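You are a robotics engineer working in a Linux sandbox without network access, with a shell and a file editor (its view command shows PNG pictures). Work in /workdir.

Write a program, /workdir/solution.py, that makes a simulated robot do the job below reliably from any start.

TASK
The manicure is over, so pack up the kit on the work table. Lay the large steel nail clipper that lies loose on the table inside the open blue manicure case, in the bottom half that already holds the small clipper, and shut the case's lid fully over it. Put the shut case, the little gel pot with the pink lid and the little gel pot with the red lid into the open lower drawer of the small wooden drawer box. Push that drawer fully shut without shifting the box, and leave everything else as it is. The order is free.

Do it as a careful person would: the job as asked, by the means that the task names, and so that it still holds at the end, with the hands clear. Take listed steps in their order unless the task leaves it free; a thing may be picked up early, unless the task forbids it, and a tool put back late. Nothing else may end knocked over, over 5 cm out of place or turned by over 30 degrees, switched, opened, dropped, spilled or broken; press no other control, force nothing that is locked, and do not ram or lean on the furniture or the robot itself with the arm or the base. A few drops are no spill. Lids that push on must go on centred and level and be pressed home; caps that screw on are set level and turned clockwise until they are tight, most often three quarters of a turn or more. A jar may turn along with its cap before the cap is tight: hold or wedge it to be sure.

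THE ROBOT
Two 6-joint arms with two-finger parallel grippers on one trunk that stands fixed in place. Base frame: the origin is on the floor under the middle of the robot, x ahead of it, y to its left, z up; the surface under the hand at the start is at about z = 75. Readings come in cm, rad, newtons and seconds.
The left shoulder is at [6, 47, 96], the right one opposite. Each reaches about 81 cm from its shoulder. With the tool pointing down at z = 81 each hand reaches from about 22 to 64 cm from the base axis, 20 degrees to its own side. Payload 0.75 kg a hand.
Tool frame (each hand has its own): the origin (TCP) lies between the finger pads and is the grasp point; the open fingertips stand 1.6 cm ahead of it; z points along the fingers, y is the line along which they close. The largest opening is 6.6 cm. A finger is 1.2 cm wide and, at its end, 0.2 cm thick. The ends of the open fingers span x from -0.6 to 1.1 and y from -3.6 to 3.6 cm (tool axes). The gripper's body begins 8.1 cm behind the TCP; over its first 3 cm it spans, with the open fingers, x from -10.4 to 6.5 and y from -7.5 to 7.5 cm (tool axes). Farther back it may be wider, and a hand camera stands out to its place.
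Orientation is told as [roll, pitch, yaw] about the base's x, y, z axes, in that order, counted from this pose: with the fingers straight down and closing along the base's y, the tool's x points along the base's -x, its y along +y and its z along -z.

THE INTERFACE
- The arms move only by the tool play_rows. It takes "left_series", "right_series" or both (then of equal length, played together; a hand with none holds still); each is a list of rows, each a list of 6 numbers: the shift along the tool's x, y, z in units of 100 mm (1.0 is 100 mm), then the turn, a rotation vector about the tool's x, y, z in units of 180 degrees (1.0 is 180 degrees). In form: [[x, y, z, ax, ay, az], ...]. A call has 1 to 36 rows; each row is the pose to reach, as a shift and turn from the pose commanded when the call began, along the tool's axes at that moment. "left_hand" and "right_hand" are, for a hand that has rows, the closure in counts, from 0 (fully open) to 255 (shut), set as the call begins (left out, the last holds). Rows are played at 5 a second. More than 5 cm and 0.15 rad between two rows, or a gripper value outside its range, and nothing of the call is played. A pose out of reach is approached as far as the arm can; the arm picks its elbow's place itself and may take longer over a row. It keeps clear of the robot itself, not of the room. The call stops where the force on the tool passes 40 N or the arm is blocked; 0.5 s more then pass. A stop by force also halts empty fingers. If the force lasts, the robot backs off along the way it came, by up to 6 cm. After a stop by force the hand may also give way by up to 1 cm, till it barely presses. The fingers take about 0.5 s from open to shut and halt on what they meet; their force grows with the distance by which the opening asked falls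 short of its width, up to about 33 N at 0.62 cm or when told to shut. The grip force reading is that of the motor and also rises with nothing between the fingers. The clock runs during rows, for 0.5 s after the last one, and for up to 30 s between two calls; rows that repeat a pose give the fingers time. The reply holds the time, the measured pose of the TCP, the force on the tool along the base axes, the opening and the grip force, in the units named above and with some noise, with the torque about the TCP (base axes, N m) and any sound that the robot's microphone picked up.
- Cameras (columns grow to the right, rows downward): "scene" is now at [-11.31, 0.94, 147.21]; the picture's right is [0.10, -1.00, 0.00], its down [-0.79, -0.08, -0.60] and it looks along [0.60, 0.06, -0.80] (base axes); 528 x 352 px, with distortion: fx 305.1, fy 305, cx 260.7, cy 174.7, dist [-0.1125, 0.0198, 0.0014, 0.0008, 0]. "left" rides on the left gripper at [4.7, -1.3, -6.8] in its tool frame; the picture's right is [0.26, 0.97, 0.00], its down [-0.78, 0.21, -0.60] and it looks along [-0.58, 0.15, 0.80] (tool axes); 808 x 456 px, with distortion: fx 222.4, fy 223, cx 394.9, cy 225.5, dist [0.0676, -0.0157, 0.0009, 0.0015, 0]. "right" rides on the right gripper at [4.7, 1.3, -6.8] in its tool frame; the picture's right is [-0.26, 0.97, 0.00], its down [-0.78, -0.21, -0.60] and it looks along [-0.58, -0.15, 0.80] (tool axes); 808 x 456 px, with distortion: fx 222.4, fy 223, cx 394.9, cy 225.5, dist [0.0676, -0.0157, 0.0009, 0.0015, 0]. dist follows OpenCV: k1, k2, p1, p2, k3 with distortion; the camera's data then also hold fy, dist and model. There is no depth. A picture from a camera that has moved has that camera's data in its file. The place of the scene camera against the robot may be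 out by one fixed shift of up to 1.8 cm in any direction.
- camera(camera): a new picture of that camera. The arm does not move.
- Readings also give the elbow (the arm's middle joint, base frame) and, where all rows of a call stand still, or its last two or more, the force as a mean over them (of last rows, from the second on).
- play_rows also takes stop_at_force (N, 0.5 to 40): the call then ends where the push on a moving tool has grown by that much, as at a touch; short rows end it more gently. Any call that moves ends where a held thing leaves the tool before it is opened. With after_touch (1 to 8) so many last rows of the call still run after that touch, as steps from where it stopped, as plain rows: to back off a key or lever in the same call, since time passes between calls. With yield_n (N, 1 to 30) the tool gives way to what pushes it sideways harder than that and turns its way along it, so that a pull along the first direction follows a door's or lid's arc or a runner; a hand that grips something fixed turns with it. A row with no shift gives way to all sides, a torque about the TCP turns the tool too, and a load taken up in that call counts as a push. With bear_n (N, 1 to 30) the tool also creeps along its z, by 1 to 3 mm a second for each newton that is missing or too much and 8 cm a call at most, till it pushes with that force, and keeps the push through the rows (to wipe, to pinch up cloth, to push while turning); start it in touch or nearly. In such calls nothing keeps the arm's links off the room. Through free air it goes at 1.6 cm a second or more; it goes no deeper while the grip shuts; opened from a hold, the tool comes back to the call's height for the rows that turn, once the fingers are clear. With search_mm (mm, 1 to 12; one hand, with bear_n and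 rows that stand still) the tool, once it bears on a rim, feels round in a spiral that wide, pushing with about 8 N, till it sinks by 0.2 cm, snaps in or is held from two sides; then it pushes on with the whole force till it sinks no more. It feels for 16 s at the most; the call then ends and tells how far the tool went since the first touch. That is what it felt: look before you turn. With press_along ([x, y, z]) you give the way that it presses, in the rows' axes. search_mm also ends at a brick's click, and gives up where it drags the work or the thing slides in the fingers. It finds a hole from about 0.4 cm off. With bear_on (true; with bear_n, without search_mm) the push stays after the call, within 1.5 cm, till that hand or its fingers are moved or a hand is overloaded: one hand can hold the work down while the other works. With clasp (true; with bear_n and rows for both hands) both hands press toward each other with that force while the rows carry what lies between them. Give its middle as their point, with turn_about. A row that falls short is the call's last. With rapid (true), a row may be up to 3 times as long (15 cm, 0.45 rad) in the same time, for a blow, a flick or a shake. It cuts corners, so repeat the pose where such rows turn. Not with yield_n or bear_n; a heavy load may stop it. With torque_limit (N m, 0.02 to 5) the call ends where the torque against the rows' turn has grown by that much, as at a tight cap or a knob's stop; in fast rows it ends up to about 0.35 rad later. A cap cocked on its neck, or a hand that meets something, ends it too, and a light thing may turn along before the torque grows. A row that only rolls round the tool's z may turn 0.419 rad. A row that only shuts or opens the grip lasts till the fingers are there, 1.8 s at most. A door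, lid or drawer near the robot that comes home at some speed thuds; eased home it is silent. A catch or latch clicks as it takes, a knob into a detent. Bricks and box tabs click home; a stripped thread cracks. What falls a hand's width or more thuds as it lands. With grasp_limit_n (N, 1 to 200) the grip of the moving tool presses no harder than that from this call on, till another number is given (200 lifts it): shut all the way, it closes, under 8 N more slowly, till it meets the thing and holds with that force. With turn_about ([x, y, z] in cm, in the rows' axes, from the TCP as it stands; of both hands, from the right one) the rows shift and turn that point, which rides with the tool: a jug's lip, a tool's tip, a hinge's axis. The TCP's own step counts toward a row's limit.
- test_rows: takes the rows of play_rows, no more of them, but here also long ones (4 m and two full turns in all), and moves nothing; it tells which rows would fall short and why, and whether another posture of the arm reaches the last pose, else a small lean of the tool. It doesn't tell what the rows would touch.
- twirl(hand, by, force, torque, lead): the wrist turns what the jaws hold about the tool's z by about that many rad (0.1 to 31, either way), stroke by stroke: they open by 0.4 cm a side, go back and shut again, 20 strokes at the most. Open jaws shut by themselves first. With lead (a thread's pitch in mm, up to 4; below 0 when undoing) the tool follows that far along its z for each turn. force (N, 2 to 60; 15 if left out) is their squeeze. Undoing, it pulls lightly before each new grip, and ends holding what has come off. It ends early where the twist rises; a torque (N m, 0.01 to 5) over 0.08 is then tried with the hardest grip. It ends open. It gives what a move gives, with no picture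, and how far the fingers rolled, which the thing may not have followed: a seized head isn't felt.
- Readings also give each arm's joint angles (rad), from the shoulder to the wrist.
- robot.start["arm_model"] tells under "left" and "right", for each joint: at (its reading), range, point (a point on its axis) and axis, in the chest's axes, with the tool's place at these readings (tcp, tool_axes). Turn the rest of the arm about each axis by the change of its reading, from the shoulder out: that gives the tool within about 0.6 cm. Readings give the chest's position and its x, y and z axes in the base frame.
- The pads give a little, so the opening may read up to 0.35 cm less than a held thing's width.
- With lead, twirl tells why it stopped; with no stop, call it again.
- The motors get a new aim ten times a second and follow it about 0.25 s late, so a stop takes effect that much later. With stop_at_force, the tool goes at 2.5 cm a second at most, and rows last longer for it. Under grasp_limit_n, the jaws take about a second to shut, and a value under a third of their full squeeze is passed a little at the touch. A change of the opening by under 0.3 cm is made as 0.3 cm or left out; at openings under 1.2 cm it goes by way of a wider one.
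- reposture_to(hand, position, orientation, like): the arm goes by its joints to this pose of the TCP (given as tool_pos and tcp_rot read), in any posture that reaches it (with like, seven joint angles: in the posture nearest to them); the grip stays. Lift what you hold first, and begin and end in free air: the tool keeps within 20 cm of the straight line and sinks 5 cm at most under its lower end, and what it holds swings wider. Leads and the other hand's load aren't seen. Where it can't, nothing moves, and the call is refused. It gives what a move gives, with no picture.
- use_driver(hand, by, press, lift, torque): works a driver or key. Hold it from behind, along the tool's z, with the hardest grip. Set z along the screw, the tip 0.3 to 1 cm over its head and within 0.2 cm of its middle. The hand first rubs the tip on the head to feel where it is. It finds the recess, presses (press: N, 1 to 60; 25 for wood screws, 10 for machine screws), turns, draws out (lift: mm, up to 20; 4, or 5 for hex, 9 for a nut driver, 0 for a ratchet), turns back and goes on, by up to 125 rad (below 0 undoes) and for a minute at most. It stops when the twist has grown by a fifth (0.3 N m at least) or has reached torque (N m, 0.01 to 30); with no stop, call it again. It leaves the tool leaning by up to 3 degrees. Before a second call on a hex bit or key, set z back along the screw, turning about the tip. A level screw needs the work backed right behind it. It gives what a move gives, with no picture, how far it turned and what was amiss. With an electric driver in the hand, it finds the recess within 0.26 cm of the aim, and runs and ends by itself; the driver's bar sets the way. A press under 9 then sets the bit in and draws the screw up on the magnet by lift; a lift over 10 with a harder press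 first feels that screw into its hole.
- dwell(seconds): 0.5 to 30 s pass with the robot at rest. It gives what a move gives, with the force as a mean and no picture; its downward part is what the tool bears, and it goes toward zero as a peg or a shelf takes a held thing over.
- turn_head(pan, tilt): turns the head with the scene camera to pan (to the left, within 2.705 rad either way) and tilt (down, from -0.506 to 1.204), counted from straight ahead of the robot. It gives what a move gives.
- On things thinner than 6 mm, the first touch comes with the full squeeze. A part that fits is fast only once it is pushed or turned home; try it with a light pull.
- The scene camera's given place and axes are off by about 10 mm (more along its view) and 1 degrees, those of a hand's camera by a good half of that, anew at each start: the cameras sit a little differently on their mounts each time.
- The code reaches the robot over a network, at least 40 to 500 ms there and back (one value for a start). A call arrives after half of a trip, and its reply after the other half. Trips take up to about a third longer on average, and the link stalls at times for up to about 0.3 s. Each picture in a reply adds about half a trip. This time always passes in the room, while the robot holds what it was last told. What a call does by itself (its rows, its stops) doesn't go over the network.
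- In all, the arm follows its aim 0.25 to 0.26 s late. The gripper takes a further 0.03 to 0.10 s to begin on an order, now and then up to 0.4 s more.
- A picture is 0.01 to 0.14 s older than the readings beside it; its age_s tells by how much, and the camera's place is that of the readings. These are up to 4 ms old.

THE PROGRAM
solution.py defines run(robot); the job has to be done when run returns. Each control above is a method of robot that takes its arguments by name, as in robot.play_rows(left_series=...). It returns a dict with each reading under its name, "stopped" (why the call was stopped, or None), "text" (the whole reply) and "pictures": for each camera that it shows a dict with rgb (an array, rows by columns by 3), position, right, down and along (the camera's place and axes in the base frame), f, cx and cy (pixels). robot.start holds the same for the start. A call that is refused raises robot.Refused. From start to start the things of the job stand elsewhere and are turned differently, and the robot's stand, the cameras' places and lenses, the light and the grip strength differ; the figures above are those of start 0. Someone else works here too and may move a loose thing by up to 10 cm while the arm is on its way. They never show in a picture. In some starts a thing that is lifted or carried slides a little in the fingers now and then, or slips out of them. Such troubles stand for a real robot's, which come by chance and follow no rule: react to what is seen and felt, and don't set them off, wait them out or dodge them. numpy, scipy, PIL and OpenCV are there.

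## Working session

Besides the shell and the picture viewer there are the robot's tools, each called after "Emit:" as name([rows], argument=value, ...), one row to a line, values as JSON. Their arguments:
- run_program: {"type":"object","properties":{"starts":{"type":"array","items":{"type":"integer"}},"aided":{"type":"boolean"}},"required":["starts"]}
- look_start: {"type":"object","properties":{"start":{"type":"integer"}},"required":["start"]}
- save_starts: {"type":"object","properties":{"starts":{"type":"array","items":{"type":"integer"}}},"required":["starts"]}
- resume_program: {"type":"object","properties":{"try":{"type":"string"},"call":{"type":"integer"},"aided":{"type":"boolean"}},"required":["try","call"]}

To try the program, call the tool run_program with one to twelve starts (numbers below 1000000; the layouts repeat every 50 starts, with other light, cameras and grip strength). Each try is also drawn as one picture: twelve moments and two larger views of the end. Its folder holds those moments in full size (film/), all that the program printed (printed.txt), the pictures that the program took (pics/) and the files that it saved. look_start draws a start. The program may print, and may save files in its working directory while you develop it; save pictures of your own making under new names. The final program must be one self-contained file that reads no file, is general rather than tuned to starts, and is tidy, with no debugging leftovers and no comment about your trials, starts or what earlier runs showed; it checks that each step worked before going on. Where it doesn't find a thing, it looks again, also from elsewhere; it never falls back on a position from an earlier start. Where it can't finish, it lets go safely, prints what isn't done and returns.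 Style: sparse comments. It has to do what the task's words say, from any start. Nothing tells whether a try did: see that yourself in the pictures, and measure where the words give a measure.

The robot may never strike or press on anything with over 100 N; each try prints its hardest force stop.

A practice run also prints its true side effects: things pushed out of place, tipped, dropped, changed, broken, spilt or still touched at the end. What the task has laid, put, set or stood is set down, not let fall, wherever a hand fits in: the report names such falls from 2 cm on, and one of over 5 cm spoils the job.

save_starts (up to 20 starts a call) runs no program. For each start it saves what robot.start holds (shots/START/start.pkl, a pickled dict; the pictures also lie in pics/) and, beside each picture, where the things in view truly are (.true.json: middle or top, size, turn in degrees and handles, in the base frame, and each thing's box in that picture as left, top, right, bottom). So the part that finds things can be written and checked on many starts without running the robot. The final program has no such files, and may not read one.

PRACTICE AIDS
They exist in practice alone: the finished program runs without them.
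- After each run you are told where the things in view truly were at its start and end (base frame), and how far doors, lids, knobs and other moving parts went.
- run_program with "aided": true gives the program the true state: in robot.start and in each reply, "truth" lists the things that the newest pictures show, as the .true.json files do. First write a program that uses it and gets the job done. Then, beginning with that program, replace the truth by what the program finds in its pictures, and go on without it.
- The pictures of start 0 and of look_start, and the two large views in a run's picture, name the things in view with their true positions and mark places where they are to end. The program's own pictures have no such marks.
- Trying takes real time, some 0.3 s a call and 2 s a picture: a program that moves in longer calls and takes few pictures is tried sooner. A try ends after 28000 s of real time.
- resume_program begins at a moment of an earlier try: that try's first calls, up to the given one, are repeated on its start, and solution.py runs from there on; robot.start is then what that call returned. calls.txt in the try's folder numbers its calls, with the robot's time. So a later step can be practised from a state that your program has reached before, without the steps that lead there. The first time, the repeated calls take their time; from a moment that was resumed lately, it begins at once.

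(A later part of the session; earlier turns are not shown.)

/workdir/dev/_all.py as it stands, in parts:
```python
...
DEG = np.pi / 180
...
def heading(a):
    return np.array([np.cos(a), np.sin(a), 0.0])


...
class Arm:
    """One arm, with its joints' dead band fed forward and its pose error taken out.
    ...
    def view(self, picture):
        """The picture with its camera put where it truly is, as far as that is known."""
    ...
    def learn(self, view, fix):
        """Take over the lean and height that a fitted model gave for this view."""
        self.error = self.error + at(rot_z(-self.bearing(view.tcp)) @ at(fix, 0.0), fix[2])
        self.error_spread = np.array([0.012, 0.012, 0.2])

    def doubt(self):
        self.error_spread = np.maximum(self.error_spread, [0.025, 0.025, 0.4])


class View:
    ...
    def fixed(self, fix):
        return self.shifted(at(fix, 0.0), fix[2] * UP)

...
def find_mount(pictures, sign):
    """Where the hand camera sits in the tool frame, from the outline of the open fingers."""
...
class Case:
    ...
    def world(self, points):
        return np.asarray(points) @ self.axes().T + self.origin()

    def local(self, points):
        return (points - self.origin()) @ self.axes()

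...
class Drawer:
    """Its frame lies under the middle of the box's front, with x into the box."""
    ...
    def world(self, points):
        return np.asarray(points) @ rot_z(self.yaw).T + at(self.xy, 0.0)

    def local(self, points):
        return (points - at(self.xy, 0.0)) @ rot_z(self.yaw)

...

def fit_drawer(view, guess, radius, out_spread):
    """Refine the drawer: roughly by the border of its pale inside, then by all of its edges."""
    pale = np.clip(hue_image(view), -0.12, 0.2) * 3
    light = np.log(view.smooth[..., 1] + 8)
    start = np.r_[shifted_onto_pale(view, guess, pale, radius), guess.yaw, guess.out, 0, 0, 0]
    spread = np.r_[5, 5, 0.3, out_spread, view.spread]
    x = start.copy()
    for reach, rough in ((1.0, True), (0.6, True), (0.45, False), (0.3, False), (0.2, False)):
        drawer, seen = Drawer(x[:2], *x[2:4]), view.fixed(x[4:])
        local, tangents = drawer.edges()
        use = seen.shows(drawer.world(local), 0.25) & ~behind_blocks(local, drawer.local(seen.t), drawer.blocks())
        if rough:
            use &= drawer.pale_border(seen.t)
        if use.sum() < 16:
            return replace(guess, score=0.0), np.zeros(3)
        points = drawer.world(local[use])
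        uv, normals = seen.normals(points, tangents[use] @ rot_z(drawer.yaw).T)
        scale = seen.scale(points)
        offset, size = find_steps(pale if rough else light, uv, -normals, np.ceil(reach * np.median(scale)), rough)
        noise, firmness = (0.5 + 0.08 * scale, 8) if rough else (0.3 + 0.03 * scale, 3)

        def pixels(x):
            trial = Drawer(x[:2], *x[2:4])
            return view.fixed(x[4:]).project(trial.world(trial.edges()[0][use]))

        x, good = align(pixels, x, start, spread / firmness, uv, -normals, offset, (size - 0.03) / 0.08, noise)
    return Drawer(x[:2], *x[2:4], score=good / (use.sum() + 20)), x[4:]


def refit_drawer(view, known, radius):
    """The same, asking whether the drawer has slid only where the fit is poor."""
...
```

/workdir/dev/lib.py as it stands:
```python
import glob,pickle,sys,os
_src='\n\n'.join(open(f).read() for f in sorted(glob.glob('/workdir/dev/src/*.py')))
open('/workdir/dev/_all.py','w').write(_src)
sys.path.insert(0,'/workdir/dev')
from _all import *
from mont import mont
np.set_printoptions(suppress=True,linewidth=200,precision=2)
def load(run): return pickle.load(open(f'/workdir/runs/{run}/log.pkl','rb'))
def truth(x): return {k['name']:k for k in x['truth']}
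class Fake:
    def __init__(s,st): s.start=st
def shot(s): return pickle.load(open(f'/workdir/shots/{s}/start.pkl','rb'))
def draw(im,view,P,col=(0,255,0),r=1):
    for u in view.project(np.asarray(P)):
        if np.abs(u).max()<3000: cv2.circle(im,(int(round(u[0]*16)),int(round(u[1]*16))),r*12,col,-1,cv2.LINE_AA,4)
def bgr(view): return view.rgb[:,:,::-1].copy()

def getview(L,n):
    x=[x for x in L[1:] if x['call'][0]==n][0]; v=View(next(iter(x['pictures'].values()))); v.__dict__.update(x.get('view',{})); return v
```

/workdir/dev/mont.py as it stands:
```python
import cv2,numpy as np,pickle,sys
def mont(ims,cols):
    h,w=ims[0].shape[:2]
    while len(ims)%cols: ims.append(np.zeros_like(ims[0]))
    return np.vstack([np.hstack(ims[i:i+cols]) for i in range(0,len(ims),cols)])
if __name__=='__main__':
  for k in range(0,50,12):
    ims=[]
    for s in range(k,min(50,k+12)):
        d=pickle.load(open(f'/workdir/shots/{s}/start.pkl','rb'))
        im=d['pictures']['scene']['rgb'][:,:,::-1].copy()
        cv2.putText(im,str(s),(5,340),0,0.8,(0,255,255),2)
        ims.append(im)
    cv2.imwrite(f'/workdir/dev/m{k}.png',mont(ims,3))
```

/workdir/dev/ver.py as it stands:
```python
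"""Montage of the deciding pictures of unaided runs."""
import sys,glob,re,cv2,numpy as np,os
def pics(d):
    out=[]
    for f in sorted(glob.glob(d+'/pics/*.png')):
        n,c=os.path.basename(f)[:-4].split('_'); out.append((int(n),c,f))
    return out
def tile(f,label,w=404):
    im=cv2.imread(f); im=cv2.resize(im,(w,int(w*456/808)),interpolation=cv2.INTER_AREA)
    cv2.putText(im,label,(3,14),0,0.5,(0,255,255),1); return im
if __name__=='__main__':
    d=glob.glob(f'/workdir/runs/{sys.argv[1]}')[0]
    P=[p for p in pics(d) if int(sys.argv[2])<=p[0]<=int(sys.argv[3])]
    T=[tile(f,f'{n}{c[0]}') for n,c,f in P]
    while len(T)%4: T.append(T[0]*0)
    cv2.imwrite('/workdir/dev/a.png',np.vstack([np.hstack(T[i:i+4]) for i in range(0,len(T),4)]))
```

View /workdir/runs/037_start70047/pics/186_left.png

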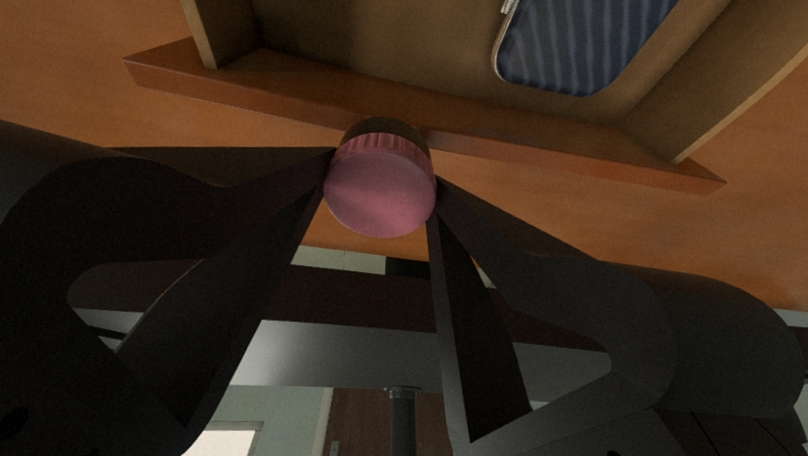

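```bash
cd /workdir/dev; cat > t48.py <<'E'
from lib import *
import json
d='/workdir/runs/037_start70047/pics/'
def pic(n):
    p=json.load(open(d+n+'.json')); p['rgb']=cv2.imread(d+n+'.png')[:,:,::-1].copy(); return p
L=load('038_start70047')
T=truth(L[0]); print({k:(v.get('centre'),v.get('yaw')) for k,v in T.items() if 'drawer' in k})
arm=Arm(Fake(L[0]),'left')
arm.mount,q=find_mount([pic('003_left')],-1); print(q)
print([l for l in open('/workdir/runs/038_start70047/out.txt') if 'fit_drawer' in l][:12])
import re
line=[l for l in open('/workdir/runs/038_start70047/out.txt') if 'fit_drawer' in l][3]
m=re.search(r'Drawer\(\[ *([\d.-]+) +([\d.-]+) *\] yaw ([\d.-]+)',line)
known=Drawer(np.array([float(m[1]),float(m[2])]),float(m[3])*DEG)
for n in ('175_left',):
    v=arm.view(pic(n)); dr,fix=refit_drawer(v,known,4.0); print(n,dr,fix); arm.learn(v,fix); known=dr
arm.doubt()
arm.reply=dict(arm.reply); arm.reply['left_opening']=3.6
v=arm.view(pic('186_left'))
for slid,sp in [(0,.15)]+[(s,.5) for s in (0.7, 1.4, -0.7, -1.4, -2.1, -2.8)]:
    dr,fix=fit_drawer(v,replace(known,out=known.out+slid),1.2,sp); print(slid,dr,fix, 'front', dr.world([-dr.out,0,0])[:2])
print(refit_drawer(v,known,1.2))
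E
python3 t48.py
```

```text
{'inside of the drawer box lower drawer': (None, -90.0), 'drawer box lower drawer': ([44.5, 10.0, 77.8], None), 'drawer box upper drawer': ([58.5, 10.0, 84.4], None), 'small drawer box': ([61.0, 10.0, 82.1], -90.0)}
1.0
['  = fit_drawer (Drawer([50.12 10.07] yaw -0.6 out 14.02 s 0.74), [ 0.    0.01 -0.22])\n', '  = fit_drawer (Drawer([50.82  9.79] yaw 3.8 out 14.09 s 0.65), [0.05 0.01 0.61])\n', '  = fit_drawer (Drawer([51.31 10.22] yaw 4.0 out 14.09 s 0.63), [0.   0.01 0.25])\n', '  = fit_drawer (Drawer([51.25 10.17] yaw 3.9 out 14.09 s 0.66), [0.   0.   0.33])\n', '  = fit_drawer (Drawer([50.82  9.78] yaw 3.8 out 14.12 s 0.66), [0.   0.   0.22])\n', '  = fit_drawer (Drawer([52.05 10.68] yaw 4.6 out 14.12 s 0.58), [-0.01  0.03  0.23])\n', '  = fit_drawer (Drawer([50.84 10.53] yaw 4.6 out 14.83 s 0.47), [-0.01  0.01  0.2 ])\n', '  = fit_drawer (Drawer([51.84 10.8 ] yaw 3.1 out 15.52 s 0.38), [0.   0.   0.02])\n', '  = fit_drawer (Drawer([51.37 10.58] yaw 4.5 out 13.42 s 0.57), [-0.01  0.02  0.22])\n', '  = fit_drawer (Drawer([50.64 10.53] yaw 4.7 out 12.73 s 0.60), [-0.01  0.03  0.25])\n', '  = fit_drawer (Drawer([49.96 10.5 ] yaw 4.7 out 12.03 s 0.59), [-0.01  0.02  0.25])\n', '  = fit_drawer (Drawer([49.27 10.46] yaw 4.6 out 11.32 s 0.61), [-0.01  0.02  0.23])\n']
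175_left Drawer(xy=array([50.89,  9.76]), yaw=np.float64(0.07229681431352805), out=np.float64(14.032254519927044), score=np.float64(0.6623616121253189)) [0.05 0.01 0.52]
0 Drawer(xy=array([51.96, 10.6 ]), yaw=np.float64(0.08070496188189899), out=np.float64(14.0323285854023), score=np.float64(0.5898056030273438)) [-0.01  0.03  0.24] front [37.98  9.47]
0.7 Drawer(xy=array([50.7 , 10.38]), yaw=np.float64(0.07889258085231196), out=np.float64(14.737449656784646), score=np.float64(0.4008765525006233)) [-0.01  0.01  0.3 ] front [36.01  9.22]
1.4 Drawer(xy=array([51.43, 10.52]), yaw=np.float64(0.07703339145556036), out=np.float64(15.436546789419745), score=np.float64(0.4493598108706267)) [-0.01  0.01  0.19] front [36.04  9.33]
-0.7 Drawer(xy=array([51.27, 10.56]), yaw=np.float64(0.0809267642519782), out=np.float64(13.335743688456155), score=np.float64(0.600498727027406)) [-0.01  0.03  0.25] front [37.98  9.48]
-1.4 Drawer(xy=array([50.57, 10.48]), yaw=np.float64(0.08048694832984832), out=np.float64(12.634824881640691), score=np.float64(0.6358149027087024)) [-0.01  0.03  0.25] front [37.98  9.46]
-2.1 Drawer(xy=array([49.87, 10.43]), yaw=np.float64(0.08099673882968898), out=np.float64(11.937713241277716), score=np.float64(0.6285320204131457)) [-0.01  0.03  0.25] front [37.97  9.46]
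-2.8 Drawer(xy=array([49.18, 10.38]), yaw=np.float64(0.08053814980849539), out=np.float64(11.236073046438994), score=np.float64(0.6064783477783203)) [-0.01  0.03  0.25] front [37.98  9.47]
(Drawer(xy=array([51.96, 10.6 ]), yaw=np.float64(0.08070496188189899), out=np.float64(14.0323285854023), score=np.float64(0.5898056030273438)), array([-0.01,  0.03,  0.24]))
```

```bash
cd /workdir/dev; cat t44.py; ls ../runs/*/log.pkl | wc -l; ls ../runs/*/log.pkl | sed 's/.*runs.//; s/_start.*//' | sort | uniq -c | tr '\n' ' '; grep -n -B14 -A22 ">> lower" ../runs/038_start70047/out.txt | sed -n 75,140p | cut -c1-190
```

```text
from lib import *
import re,time
from multiprocessing import Pool
def views(run):
    T=open(f'/workdir/runs/{run}/out.txt').read().split('\n'); n=None; now=None; prev=None; o=[]
    for l in T:
        m=re.match(r'(\d+) camera (\w+)',l)
        if m: n,cam=int(m.group(1)),m.group(2)
        m=re.search(r'T x lower drawer \[(.*?)\] (\S+)',l)
        if m: now=float(m.group(2))
        m=re.search(r'= fit_drawer \(Drawer\(\[(.*?)\] yaw (\S+) out (\S+) s ([\d.]+)',l)
        if m:
            g=[*map(float,m.group(1).split()),float(m.group(2)),float(m.group(3))]
            if cam=='left' and prev: o.append((n,prev,g,float(m.group(4)),now))
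            if float(m.group(4))>.45 or cam=='scene': prev=g
    return o
def one(run):
    L=load(run); r=[]
    for n,prev,g,s,now in views(run):
        v=getview(L,n)
        if v.load is not None: continue
        row=[]
        for do in (0,1.5,-1.0):
            t=time.time(); d,fix=refit_drawer(v,Drawer(np.array(prev[:2]),prev[2]*DEG,now+do),4.0); row+=[d.out-now,d.score,*(d.xy-g[:2])]
        r.append((run,n,s,g[3]-now,*row,time.time()-t))
    return r
if __name__=='__main__':
    runs=[d.split('/')[-1] for p in sys.argv[1:] for d in sorted(glob.glob(f'/workdir/runs/{p}*'))]
    R=[x for r in Pool(2).map(one,runs) for x in r]; A=np.array([x[2:] for x in R])
    print(len(R),'logged out err rms',A[:,1].std().round(2),'time',A[:,-1].mean().round(2))
    for k in range(3):
        e,s=A[:,2+4*k],A[:,3+4*k]; ok=s>.45
        print(k,'accepted',ok.sum(),'mean score',s.mean().round(3),'out err mean/rms',e[ok].mean().round(2),e[ok].std().round(2),'>.5:',(abs(e[ok])>.5).sum(),'>1:',(abs(e[ok])>1).sum())
    for x in R:
        if abs(x[4])>.5 or x[5]<.45: print(x[0],x[1],np.array(x[2:-1]))
102
      1 005       1 006       1 007       2 008       1 009       1 010       1 011       1 012       5 013       4 014       6 015       6 016       8 017       8 018       8 019       8 020       8 021       1 022       4 023       1 024       1 025       1 026       1 027      12 028       6 029       4 032       1 038 280-138 camera left
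--
297-147 play l 4 253.9 [26.89, 29.52, 77.11] [  3  -9 180] F [-1  2  5] op 3.7
298-      T red gel pot [27.0, 30.0, 76.1] -90.0 0
299-148 play l 8 256.1 [26.68, 29.65, 85.77] [  3  -9 179] F [ -1   0 -11] op 3.7
300-      T red gel pot [26.9, 30.2, 84.6] -90.0 0
301-149 play l 16 260.0 [37.2, 13.16, 86.19] [  3  -9 180] F [-13  13  -1] op 3.7
302-      T red gel pot [37.5, 13.8, 85.0] -89.0 1
303-150 camera left
304-  = fit_drawer (Drawer([52.05 10.68] yaw 4.6 out 14.12 s 0.58), [-0.01  0.03  0.23])
305-  = fit_drawer (Drawer([50.84 10.53] yaw 4.6 out 14.83 s 0.47), [-0.01  0.01  0.2 ])
306-  = fit_drawer (Drawer([51.84 10.8 ] yaw 3.1 out 15.52 s 0.38), [0.   0.   0.02])
307-  = fit_drawer (Drawer([51.37 10.58] yaw 4.5 out 13.42 s 0.57), [-0.01  0.02  0.22])
308-  = fit_drawer (Drawer([50.64 10.53] yaw 4.7 out 12.73 s 0.60), [-0.01  0.03  0.25])
309-  = fit_drawer (Drawer([49.96 10.5 ] yaw 4.7 out 12.03 s 0.59), [-0.01  0.02  0.25])
310-  = fit_drawer (Drawer([49.27 10.46] yaw 4.6 out 11.32 s 0.61), [-0.01  0.02  0.23])
311:>> lower . L[0.19 3.43 0.59] ([41.56 13.86 77.42], R[  0. -10. 180.]) 7.00
312-151 play l 5 262.2 [41.3, 13.79, 85.36] [   2   -8 -180] F [-16  12  -1] op 3.7
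313-      T red gel pot [41.6, 14.4, 84.1] -89.0 2
314-152 play l 8 264.5 [41.46, 14.01, 79.38] [  2  -7 180] F [ 4 -3  5] op 3.7
315-      T red gel pot [41.8, 14.6, 78.2] -90.0 3
316-153 play l 1 265.3 [41.48, 13.99, 78.92] [  2  -7 180] F [ 4 -2  7] op 3.7
317-      T red gel pot [41.8, 14.6, 77.7] -90.0 3
318-154 play l 1 266.1 [41.48, 13.99, 78.91] [  2  -7 180] F [-9  7  8] op 3.7
319-155 play l 2 267.1 [41.52, 13.94, 78.73] [  2  -7 180] F [-4  4 11] op 3.7
320-      T manicure case [45.2, 5.9, 77.0] 180.0 1
321-      T icure case lid [45.2, 5.9, 78.3] 1.0
322-      T red gel pot [41.8, 14.6, 77.6] -90.0 2
323-      T x lower drawer [44.4, 10.0, 77.7] 14.0
324-156 play l 2 268.1 [41.59, 13.82, 78.56] [  2  -7 180] F [ 0  2 11] op 3.7
325-      T manicure case [45.1, 5.9, 76.9] 180.0 2
326-      T icure case lid [45.1, 5.9, 78.1] 1.0
327-      T red gel pot [41.9, 14.4, 77.4] -90.0 3
328-      T x lower drawer [44.4, 10.0, 77.6] 14.0
329-157 play l 3 269.4 [41.65, 13.79, 78.48] [  3  -7 179] F [ 6 -6 19] op 3.7
330-      T red gel pot [42.0, 14.4, 77.3] -90.0 2
331-  = touch_down L[0.19 3.43 0.59] 0.00
332-158 play l 4 271.0 [41.61, 13.79, 78.23] [  3  -7 179] F [-6  3 11] op 4.66
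333-      T manicure case [45.2, 5.9, 77.0] 180.0 1
--
360-171 play l 8 301.6 [36.75, 32.5, 85.52] [  2 -33 -91] F [ -2  -1 -11] op 3.7
361-      T pink gel pot [36.6, 32.1, 84.0] -90.0 1
362-172 play l 36 309.4 [42.97, 16.03, 86.5] [ -5 -31  20] F [-8 12  0] op 3.67
363-      T pink gel pot [43.7, 16.8, 85.0] 18.0 1
364-173 play l 4 310.9 [43.81, 14.13, 86.51] [ -5 -30  32] F [-10  13   0] op 3.67
365-      T pink gel pot [44.5, 14.9, 85.0] 30.0 1
366-174 camera left
367-  = fit_drawer (Drawer([50.82  9.72] yaw 3.8 out 14.11 s 0.00), [0. 0. 0.])
368-  = fit_drawer (Drawer([51.01  9.12] yaw 3.1 out 14.83 s 0.53), [ 0.01 -0.    0.13])
369-  = fit_drawer (Drawer([51.01  9.12] yaw 3.1 out 15.47 s 0.52), [ 0.01 -0.    0.14])
370-  = fit_drawer (Drawer([51.02  9.11] yaw 3.2 out 13.50 s 0.57), [ 0.01 -0.    0.12])
371-  = fit_drawer (Drawer([51.04  9.1 ] yaw 3.4 out 13.05 s 0.58), [ 0.01 -0.01  0.1 ])
372-  = fit_drawer (Drawer([51.25  9.14] yaw 4.2 out 11.94 s 0.41), [-0.   -0.01  0.11])
373-  = fit_drawer (Drawer([50.91  9.23] yaw 4.6 out 11.34 s 0.40), [ 0.01 -0.01  0.07])
374:>> lower . L[1.93 3.03 0.55] ([47.24 14.17 77.55], R[  0. -30.  30.]) 7.00
375-175 play l 5 313.0 [46.91, 13.97, 85.68] [ -5 -29  33] F [-11  13   1] op 3.67
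376-      T pink gel pot [47.6, 14.7, 84.2] 31.0 1
377-176 play l 8 315.2 [47.02, 13.71, 79.48] [ -5 -29  32] F [ 2 -3  5] op 3.67
378-      T pink gel pot [47.7, 14.5, 78.0] 30.0 1
379-177 play l 1 316.0 [46.89, 13.95, 79.1] [ -4 -29  32] F [ 3 -2  4] op 3.67
380-      T pink gel pot [47.6, 14.8, 77.7] 30.0 1
381-178 play l 1 316.8 [47.17, 13.46, 79.16] [ -5 -29  32] F [-12  11   8] op 3.67
382-      T pink gel pot [47.9, 14.2, 77.7] 30.0 2
383-179 play l 3 318.1 [47.12, 13.67, 79.08] [ -5 -30  32] F [ 5 -7  8] op 3.67
384-      T pink gel pot [47.8, 14.5, 77.7] 30.0 1
385-  = touch_down L[1.93 3.03 0.55] 0.46
```

```bash
cd /workdir/dev; cat > t49.py <<'E'
from lib import *
import re,time
from multiprocessing import Pool
def groups(run):
    T=open(f'/workdir/runs/{run}/out.txt').read().split('\n'); prev=None; o=[]; cur=[]; n=None; now=14
    def chosen(cur):
        fit=cur[0]
        if len(cur)==7:
            other=max(cur[1:],key=lambda g:g[4]-0.03*abs(g[3]-cur[0][3]))
            if other[4]>fit[4]+.12: fit=other
        return fit
    for l in T:
        m=re.search(r'= fit_drawer \(Drawer\(\[(.*?)\] yaw (\S+) out (\S+) s ([\d.]+)',l)
        if m: cur.append([*map(float,m.group(1).split()),*map(float,m.groups()[1:])]); continue
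        if cur:
            g=chosen(cur)
            if l.startswith('>> lower') and prev: o.append((n,prev,g,now))
            if g[4]>=.45 or cam=='scene': prev=g
            cur=[]
        m=re.match(r'(\d+) camera (\w+)',l)
        if m: n,cam=int(m.group(1)),m.group(2)
        m=re.search(r'T x lower drawer \[(.*?)\] (\S+)',l)
        if m: now=float(m.group(2))
    return o
def data(run):
    L=load(run); r=[]
    if 'truth' not in L[0]: return r
    for n,prev,g,now in groups(run):
        v=getview(L,n)
        if v.load is None: continue
        T={}
        for x in L:
            if 'truth' in x: T.update(truth(x))
            if x.get('call',(0,))[0]==n: break
        box=T['small drawer box']; yaw=(box['yaw']+90)*DEG
        D=Drawer(np.array(box['centre'][:2])-9.5*heading(yaw)[:2],yaw,now)
        pots=[T[k] for k in ('pink gel pot','red gel pot') if k in T and T[k]['centre'][2]>81]
        if len(pots)!=1: continue
        v.smooth=None
        r.append((run,n,v,Drawer(np.array(prev[:2]),prev[2]*DEG,prev[3]),D.local(np.array(pots[0]['centre'])),now))
    return r
if __name__=='__main__':
    runs=[d.split('/')[-2] for d in sorted(glob.glob('/workdir/runs/*/log.pkl')) if d.split('/')[-2]>'013']
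    R=[x for r in Pool(2).map(data,runs) for x in r]; print(len(R)); pickle.dump(R,open('loaded.pkl','wb'))
E
python3 t49.py
cat > t50.py <<'E'
from lib import *
from multiprocessing import Pool
R=pickle.load(open('loaded.pkl','rb'))
def err(v,d,fix,true):
    s=v.fixed(fix); return (d.local(s.tcp+s.tool@v.load[0])-true)
def one(i):
    run,n,v,known,true,now=R[i]; v.smooth=cv2.GaussianBlur(v.rgb.astype(np.float32),(0,0),0.7)
    o={}
    o['none']=(*err(v,known,np.zeros(3),true),1,known.out-now)
    d,fix=refit_drawer(v,known,1.2); o['cur']=(*err(v,d,fix,true),d.score,d.out-now)
    fits=[]
    for dx in (0,.8,-.8):
        d,fix=fit_drawer(v,replace(known,xy=known.xy+dx*heading(known.yaw)[:2]),1.2,.15); fits.append((*err(v,d,fix,true),d.score,d.out-now))
    o['base']=fits[0]; o['multi']=max(fits,key=lambda f:f[3])
    return o
if __name__=='__main__':
    O=Pool(2).map(one,range(len(R))); pickle.dump(O,open('loaded_o.pkl','wb'))
    N=np.array([o['none'] for o in O])
    for k in O[0]:
        A=np.array([o[k] for o in O])
        for thr in (.45,.55):
            B=np.where(A[:,3:4]>=thr,A,N); e=np.linalg.norm(B[:,:2],axis=1)
            print(k,thr,'acc',(A[:,3]>=thr).sum(),'mean',B[:,:3].mean(0),'sd',B[:,:3].std(0),'max',e.max().round(2),'>1',(e>1).sum(),'>1.5',(e>1.5).sum(),'out>.4',(abs(B[:,4])>.4).sum())
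    for r,o in zip(R,O):
        if any(np.hypot(*o[k][:2])>1.2 or o[k][3]<.45 for k in o): print(r[0],r[1],r[4][:2],*[f'{k} {np.array(o[k])[[0,1,3]]}' for k in o])
E
time python3 t50.py
```

```text
145
none 0.45 acc 145 mean [-0.    0.02 -0.67] sd [0.36 0.3  0.61] max 2.04 >1 3 >1.5 1 out>.4 15
none 0.55 acc 145 mean [-0.    0.02 -0.67] sd [0.36 0.3  0.61] max 2.04 >1 3 >1.5 1 out>.4 15
cur 0.45 acc 141 mean [-0.25  0.08 -0.72] sd [0.36 0.22 0.61] max 2.81 >1 5 >1.5 2 out>.4 15
cur 0.55 acc 126 mean [-0.23  0.05 -0.71] sd [0.33 0.2  0.61] max 2.09 >1 3 >1.5 2 out>.4 14
base 0.45 acc 133 mean [-0.21  0.08 -0.71] sd [0.33 0.23 0.61] max 2.81 >1 3 >1.5 1 out>.4 14
base 0.55 acc 118 mean [-0.2   0.06 -0.71] sd [0.29 0.22 0.61] max 2.04 >1 1 >1.5 1 out>.4 15
multi 0.45 acc 139 mean [-0.27  0.07 -0.71] sd [0.39 0.21 0.61] max 2.8 >1 5 >1.5 2 out>.4 14
multi 0.55 acc 126 mean [-0.25  0.05 -0.71] sd [0.38 0.2  0.61] max 2.8 >1 4 >1.5 2 out>.4 15
015_start31 139 [-12.7   4.4] none [-0.12 -0.18  1.  ] cur [0.33 0.58 0.52] base [-0.25  1.33  0.36] multi [-0.3   0.98  0.43]
016_start15 142 [-13.5   3.4] none [0.59 0.43 1.  ] cur [-0.22 -0.16  0.58] base [ 1.17 -0.19  0.41] multi [-0.93 -0.21  0.58]
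016_start31 120 [-12.8   4.4] none [-0.09 -0.32  1.  ] cur [-0.22  0.84  0.42] base [-0.22  0.84  0.42] multi [-0.23  0.78  0.45]
017_start39 195 [-13.23   4.  ] none [0.29 0.14 1.  ] cur [-0.28 -0.07  0.56] base [ 0.18 -0.27  0.36] multi [-0.99 -0.07  0.55]
018_start39 136 [-13.3   3.6] none [0.21 0.52 1.  ] cur [-0.31  0.31  0.55] base [-0.73  0.2   0.38] multi [-1.01  0.32  0.55]
018_start5 115 [-12.5   4.1] none [-0.65  0.05  1.  ] cur [-2.08  0.11  0.67] base [-0.64  0.54  0.53] multi [-0.64  0.54  0.53]
021_start38 138 [-7.   5.1] none [-0.04  0.    1.  ] cur [-0.59 -0.38  0.4 ] base [-0.59 -0.38  0.4 ] multi [-0.51 -0.22  0.41]
023_start0 212 [-13.3   4.1] none [ 0.33 -0.07  1.  ] cur [-0.87 -0.02  0.63] base [0.9  0.89 0.38] multi [-0.17 -0.03  0.63]
026_start1 46 [-10.9   4.1] none [-2.04  0.11  1.  ] cur [-2.79  0.31  0.53] base [-2.79  0.31  0.53] multi [-2.79  0.31  0.54]
026_start1 71 [-13.2   3.3] none [0.24 0.72 1.  ] cur [-1.36  0.48  0.61] base [1.72 0.45 0.42] multi [-2.76  0.49  0.58]
028_start122 154 [-7.6  5.2] none [0.25 0.03 1.  ] cur [0.08 0.05 0.54] base [-0.09  0.26  0.42] multi [-0.09  0.26  0.42]
028_start124 155 [-6.4  5.4] none [-0.86 -0.43  1.  ] cur [-0.86 -0.43  0.  ] base [-0.86 -0.43  0.  ] multi [-0.86 -0.43  0.  ]
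028_start131 165 [-12.8   4.4] none [ 0.02 -0.01  1.  ] cur [-0.09  1.33  0.43] base [-0.09  1.33  0.43] multi [-0.07  1.31  0.44]
038_start70047 150 [-14.    3.8] none [1.3  0.44 1.  ] cur [ 0.01 -0.18  0.57] base [ 0.01 -0.18  0.57] multi [ 0.03 -0.18  0.58]
038_start70047 174 [-7.   4.9] none [ 0.   -0.41  1.  ] cur [-0.18  0.14  0.57] base [ 0.   -0.41  0.  ] multi [-0.27  0.11  0.62]
real	0m26.951s
user	0m49.589s
sys	0m0.477s
```

```bash
cd /workdir; python3 dev/ver.py 037_start70047 196 330; cd dev; for f in x5.py x6.py x7.py; do echo "--- $f"; cat $f; done; sed -n 186,245p ../runs/037_start70047/calls.txt | tr '\n' ';' | cut -c1-1800
```

```text
--- x5.py
def _skip_kit(self):
    d = self.room.drawer
    self.room.case = Case(d.world(CASE_SPOT)[:2], d.yaw, 0.0, 0.0, FLOOR)
    return True
Kit.advance = _skip_kit
Stowage.advance_case = lambda self: True
_prep = Job.prepare
def _prep2(self):
    for arm in self.arms:
        arm.grip(MAX_OPENING)
    return _prep(self)
Job.prepare = _prep2
_si = Stowage.__init__
def _si2(self, *a):
    _si(self, *a); self.pot_fell = True
Stowage.__init__ = _si2
--- x6.py
import random as _random
_dropped = {}
_KINDS = ('clipper', 'case', 'pot')
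_play = Arm.play
def _play2(self, tcps, opening=None):
    if self.load is not None and opening is None and len(tcps) >= 5:
        kind = 'clipper' if self.load.width < 2 else 'pot' if self.load.width < 4.5 else 'case'
        key = kind + self.side
        if kind in _KINDS and _dropped.get(key, 0) < (2 if kind == 'pot' else 1) and _random.random() < len(tcps) / 28:
            _dropped[key] = _dropped.get(key, 0) + 1
            k = _random.randrange(1, len(tcps) - 2)
            _play(self, tcps[:k]); out('>> DROP-' + kind, k, len(tcps))
            load, self.load = self.load, None
            _play(self, tcps[k:k + 3], MAX_OPENING if kind == 'case' else load.width + 0.8)
            _play(self, [self.command] * 4, 0.0)
            self.load = load
            raise Stopped('test drop')
    return _play(self, tcps, opening)
Arm.play = _play2
--- x7.py
import random as _random
_count = {}
def _mislead(name, room_ok=lambda s, xy: True):
    f = getattr(Search, name)
    def g(self, arm):
        thing = f(self, arm)
        key = name + str(isinstance(thing, Case) and thing.is_shut())
        if _count.get(key, 0) < 1 and _random.random() < 0.6 and not self.room.drawer.holds(thing.xy):
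            for _ in range(50):
                xy = thing.xy + _random.uniform(3, 10) * heading(_random.uniform(0, 6.3))[:2]
                gap = self.room.gap(at(xy, TABLE + 1)[None], self.room.solids(without=(thing,)))
                if gap > (6.5 if name == 'case' else 3.5) and xy[0] > self.room.edge + 4 and np.linalg.norm(xy - arm.shoulder[:2]) < 56:
                    out('>> MISLEAD-' + name, thing.xy, xy); thing.xy = xy; _count[key] = 1
                    break
        return thing
    setattr(Search, name, g)
for _n in ('case', 'clipper', 'pot'): _mislead(_n)
186 334.4 s play_rows;187 334.5 s camera;188 337.1 s play_rows;189 337.2 s camera;190 346.2 s play_rows;191 346.4 s camera;192 349.1 s play_rows;193 350.1 s play_rows;194 351.5 s play_rows;195 353.1 s play_rows;196 355.2 s play_rows;197 363.0 s play_rows;198 363.8 s play_rows;199 364.8 s play_rows;200 365.8 s play_rows;201 366.6 s play_rows;202 367.5 s play_rows;203 368.3 s play_rows;204 369.9 s play_rows;205 371.2 s play_rows;206 373.0 s play_rows;207 375.1 s play_rows;208 375.2 s camera;209 377.4 s play_rows;210 377.5 s camera;211 379.8 s play_rows;212 379.9 s camera;213 383.8 s play_rows;214 383.9 s camera;215 390.3 s play_rows;216 390.5 s camera;217 392.1 s play_rows;218 393.5 s play_rows;219 395.1 s play_rows;220 396.7 s play_rows;221 404.5 s play_rows;222 406.2 s play_rows;223 407.0 s play_rows;224 408.0 s play_rows;225 408.8 s play_rows;226 409.6 s play_rows;227 410.4 s play_rows;228 411.2 s play_rows;229 412.3 s play_rows;230 413.9 s play_rows;231 415.1 s play_rows;232 417.1 s play_rows;233 420.2 s play_rows;234 420.3 s camera;235 422.5 s play_rows;236 422.6 s camera;237 424.8 s play_rows;238 424.9 s camera;239 428.7 s play_rows;240 428.8 s camera;241 434.0 s play_rows;242 434.3 s camera;243 436.3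 s play_rows;244 438.0 s play_rows;245 439.6 s play_rows;
```

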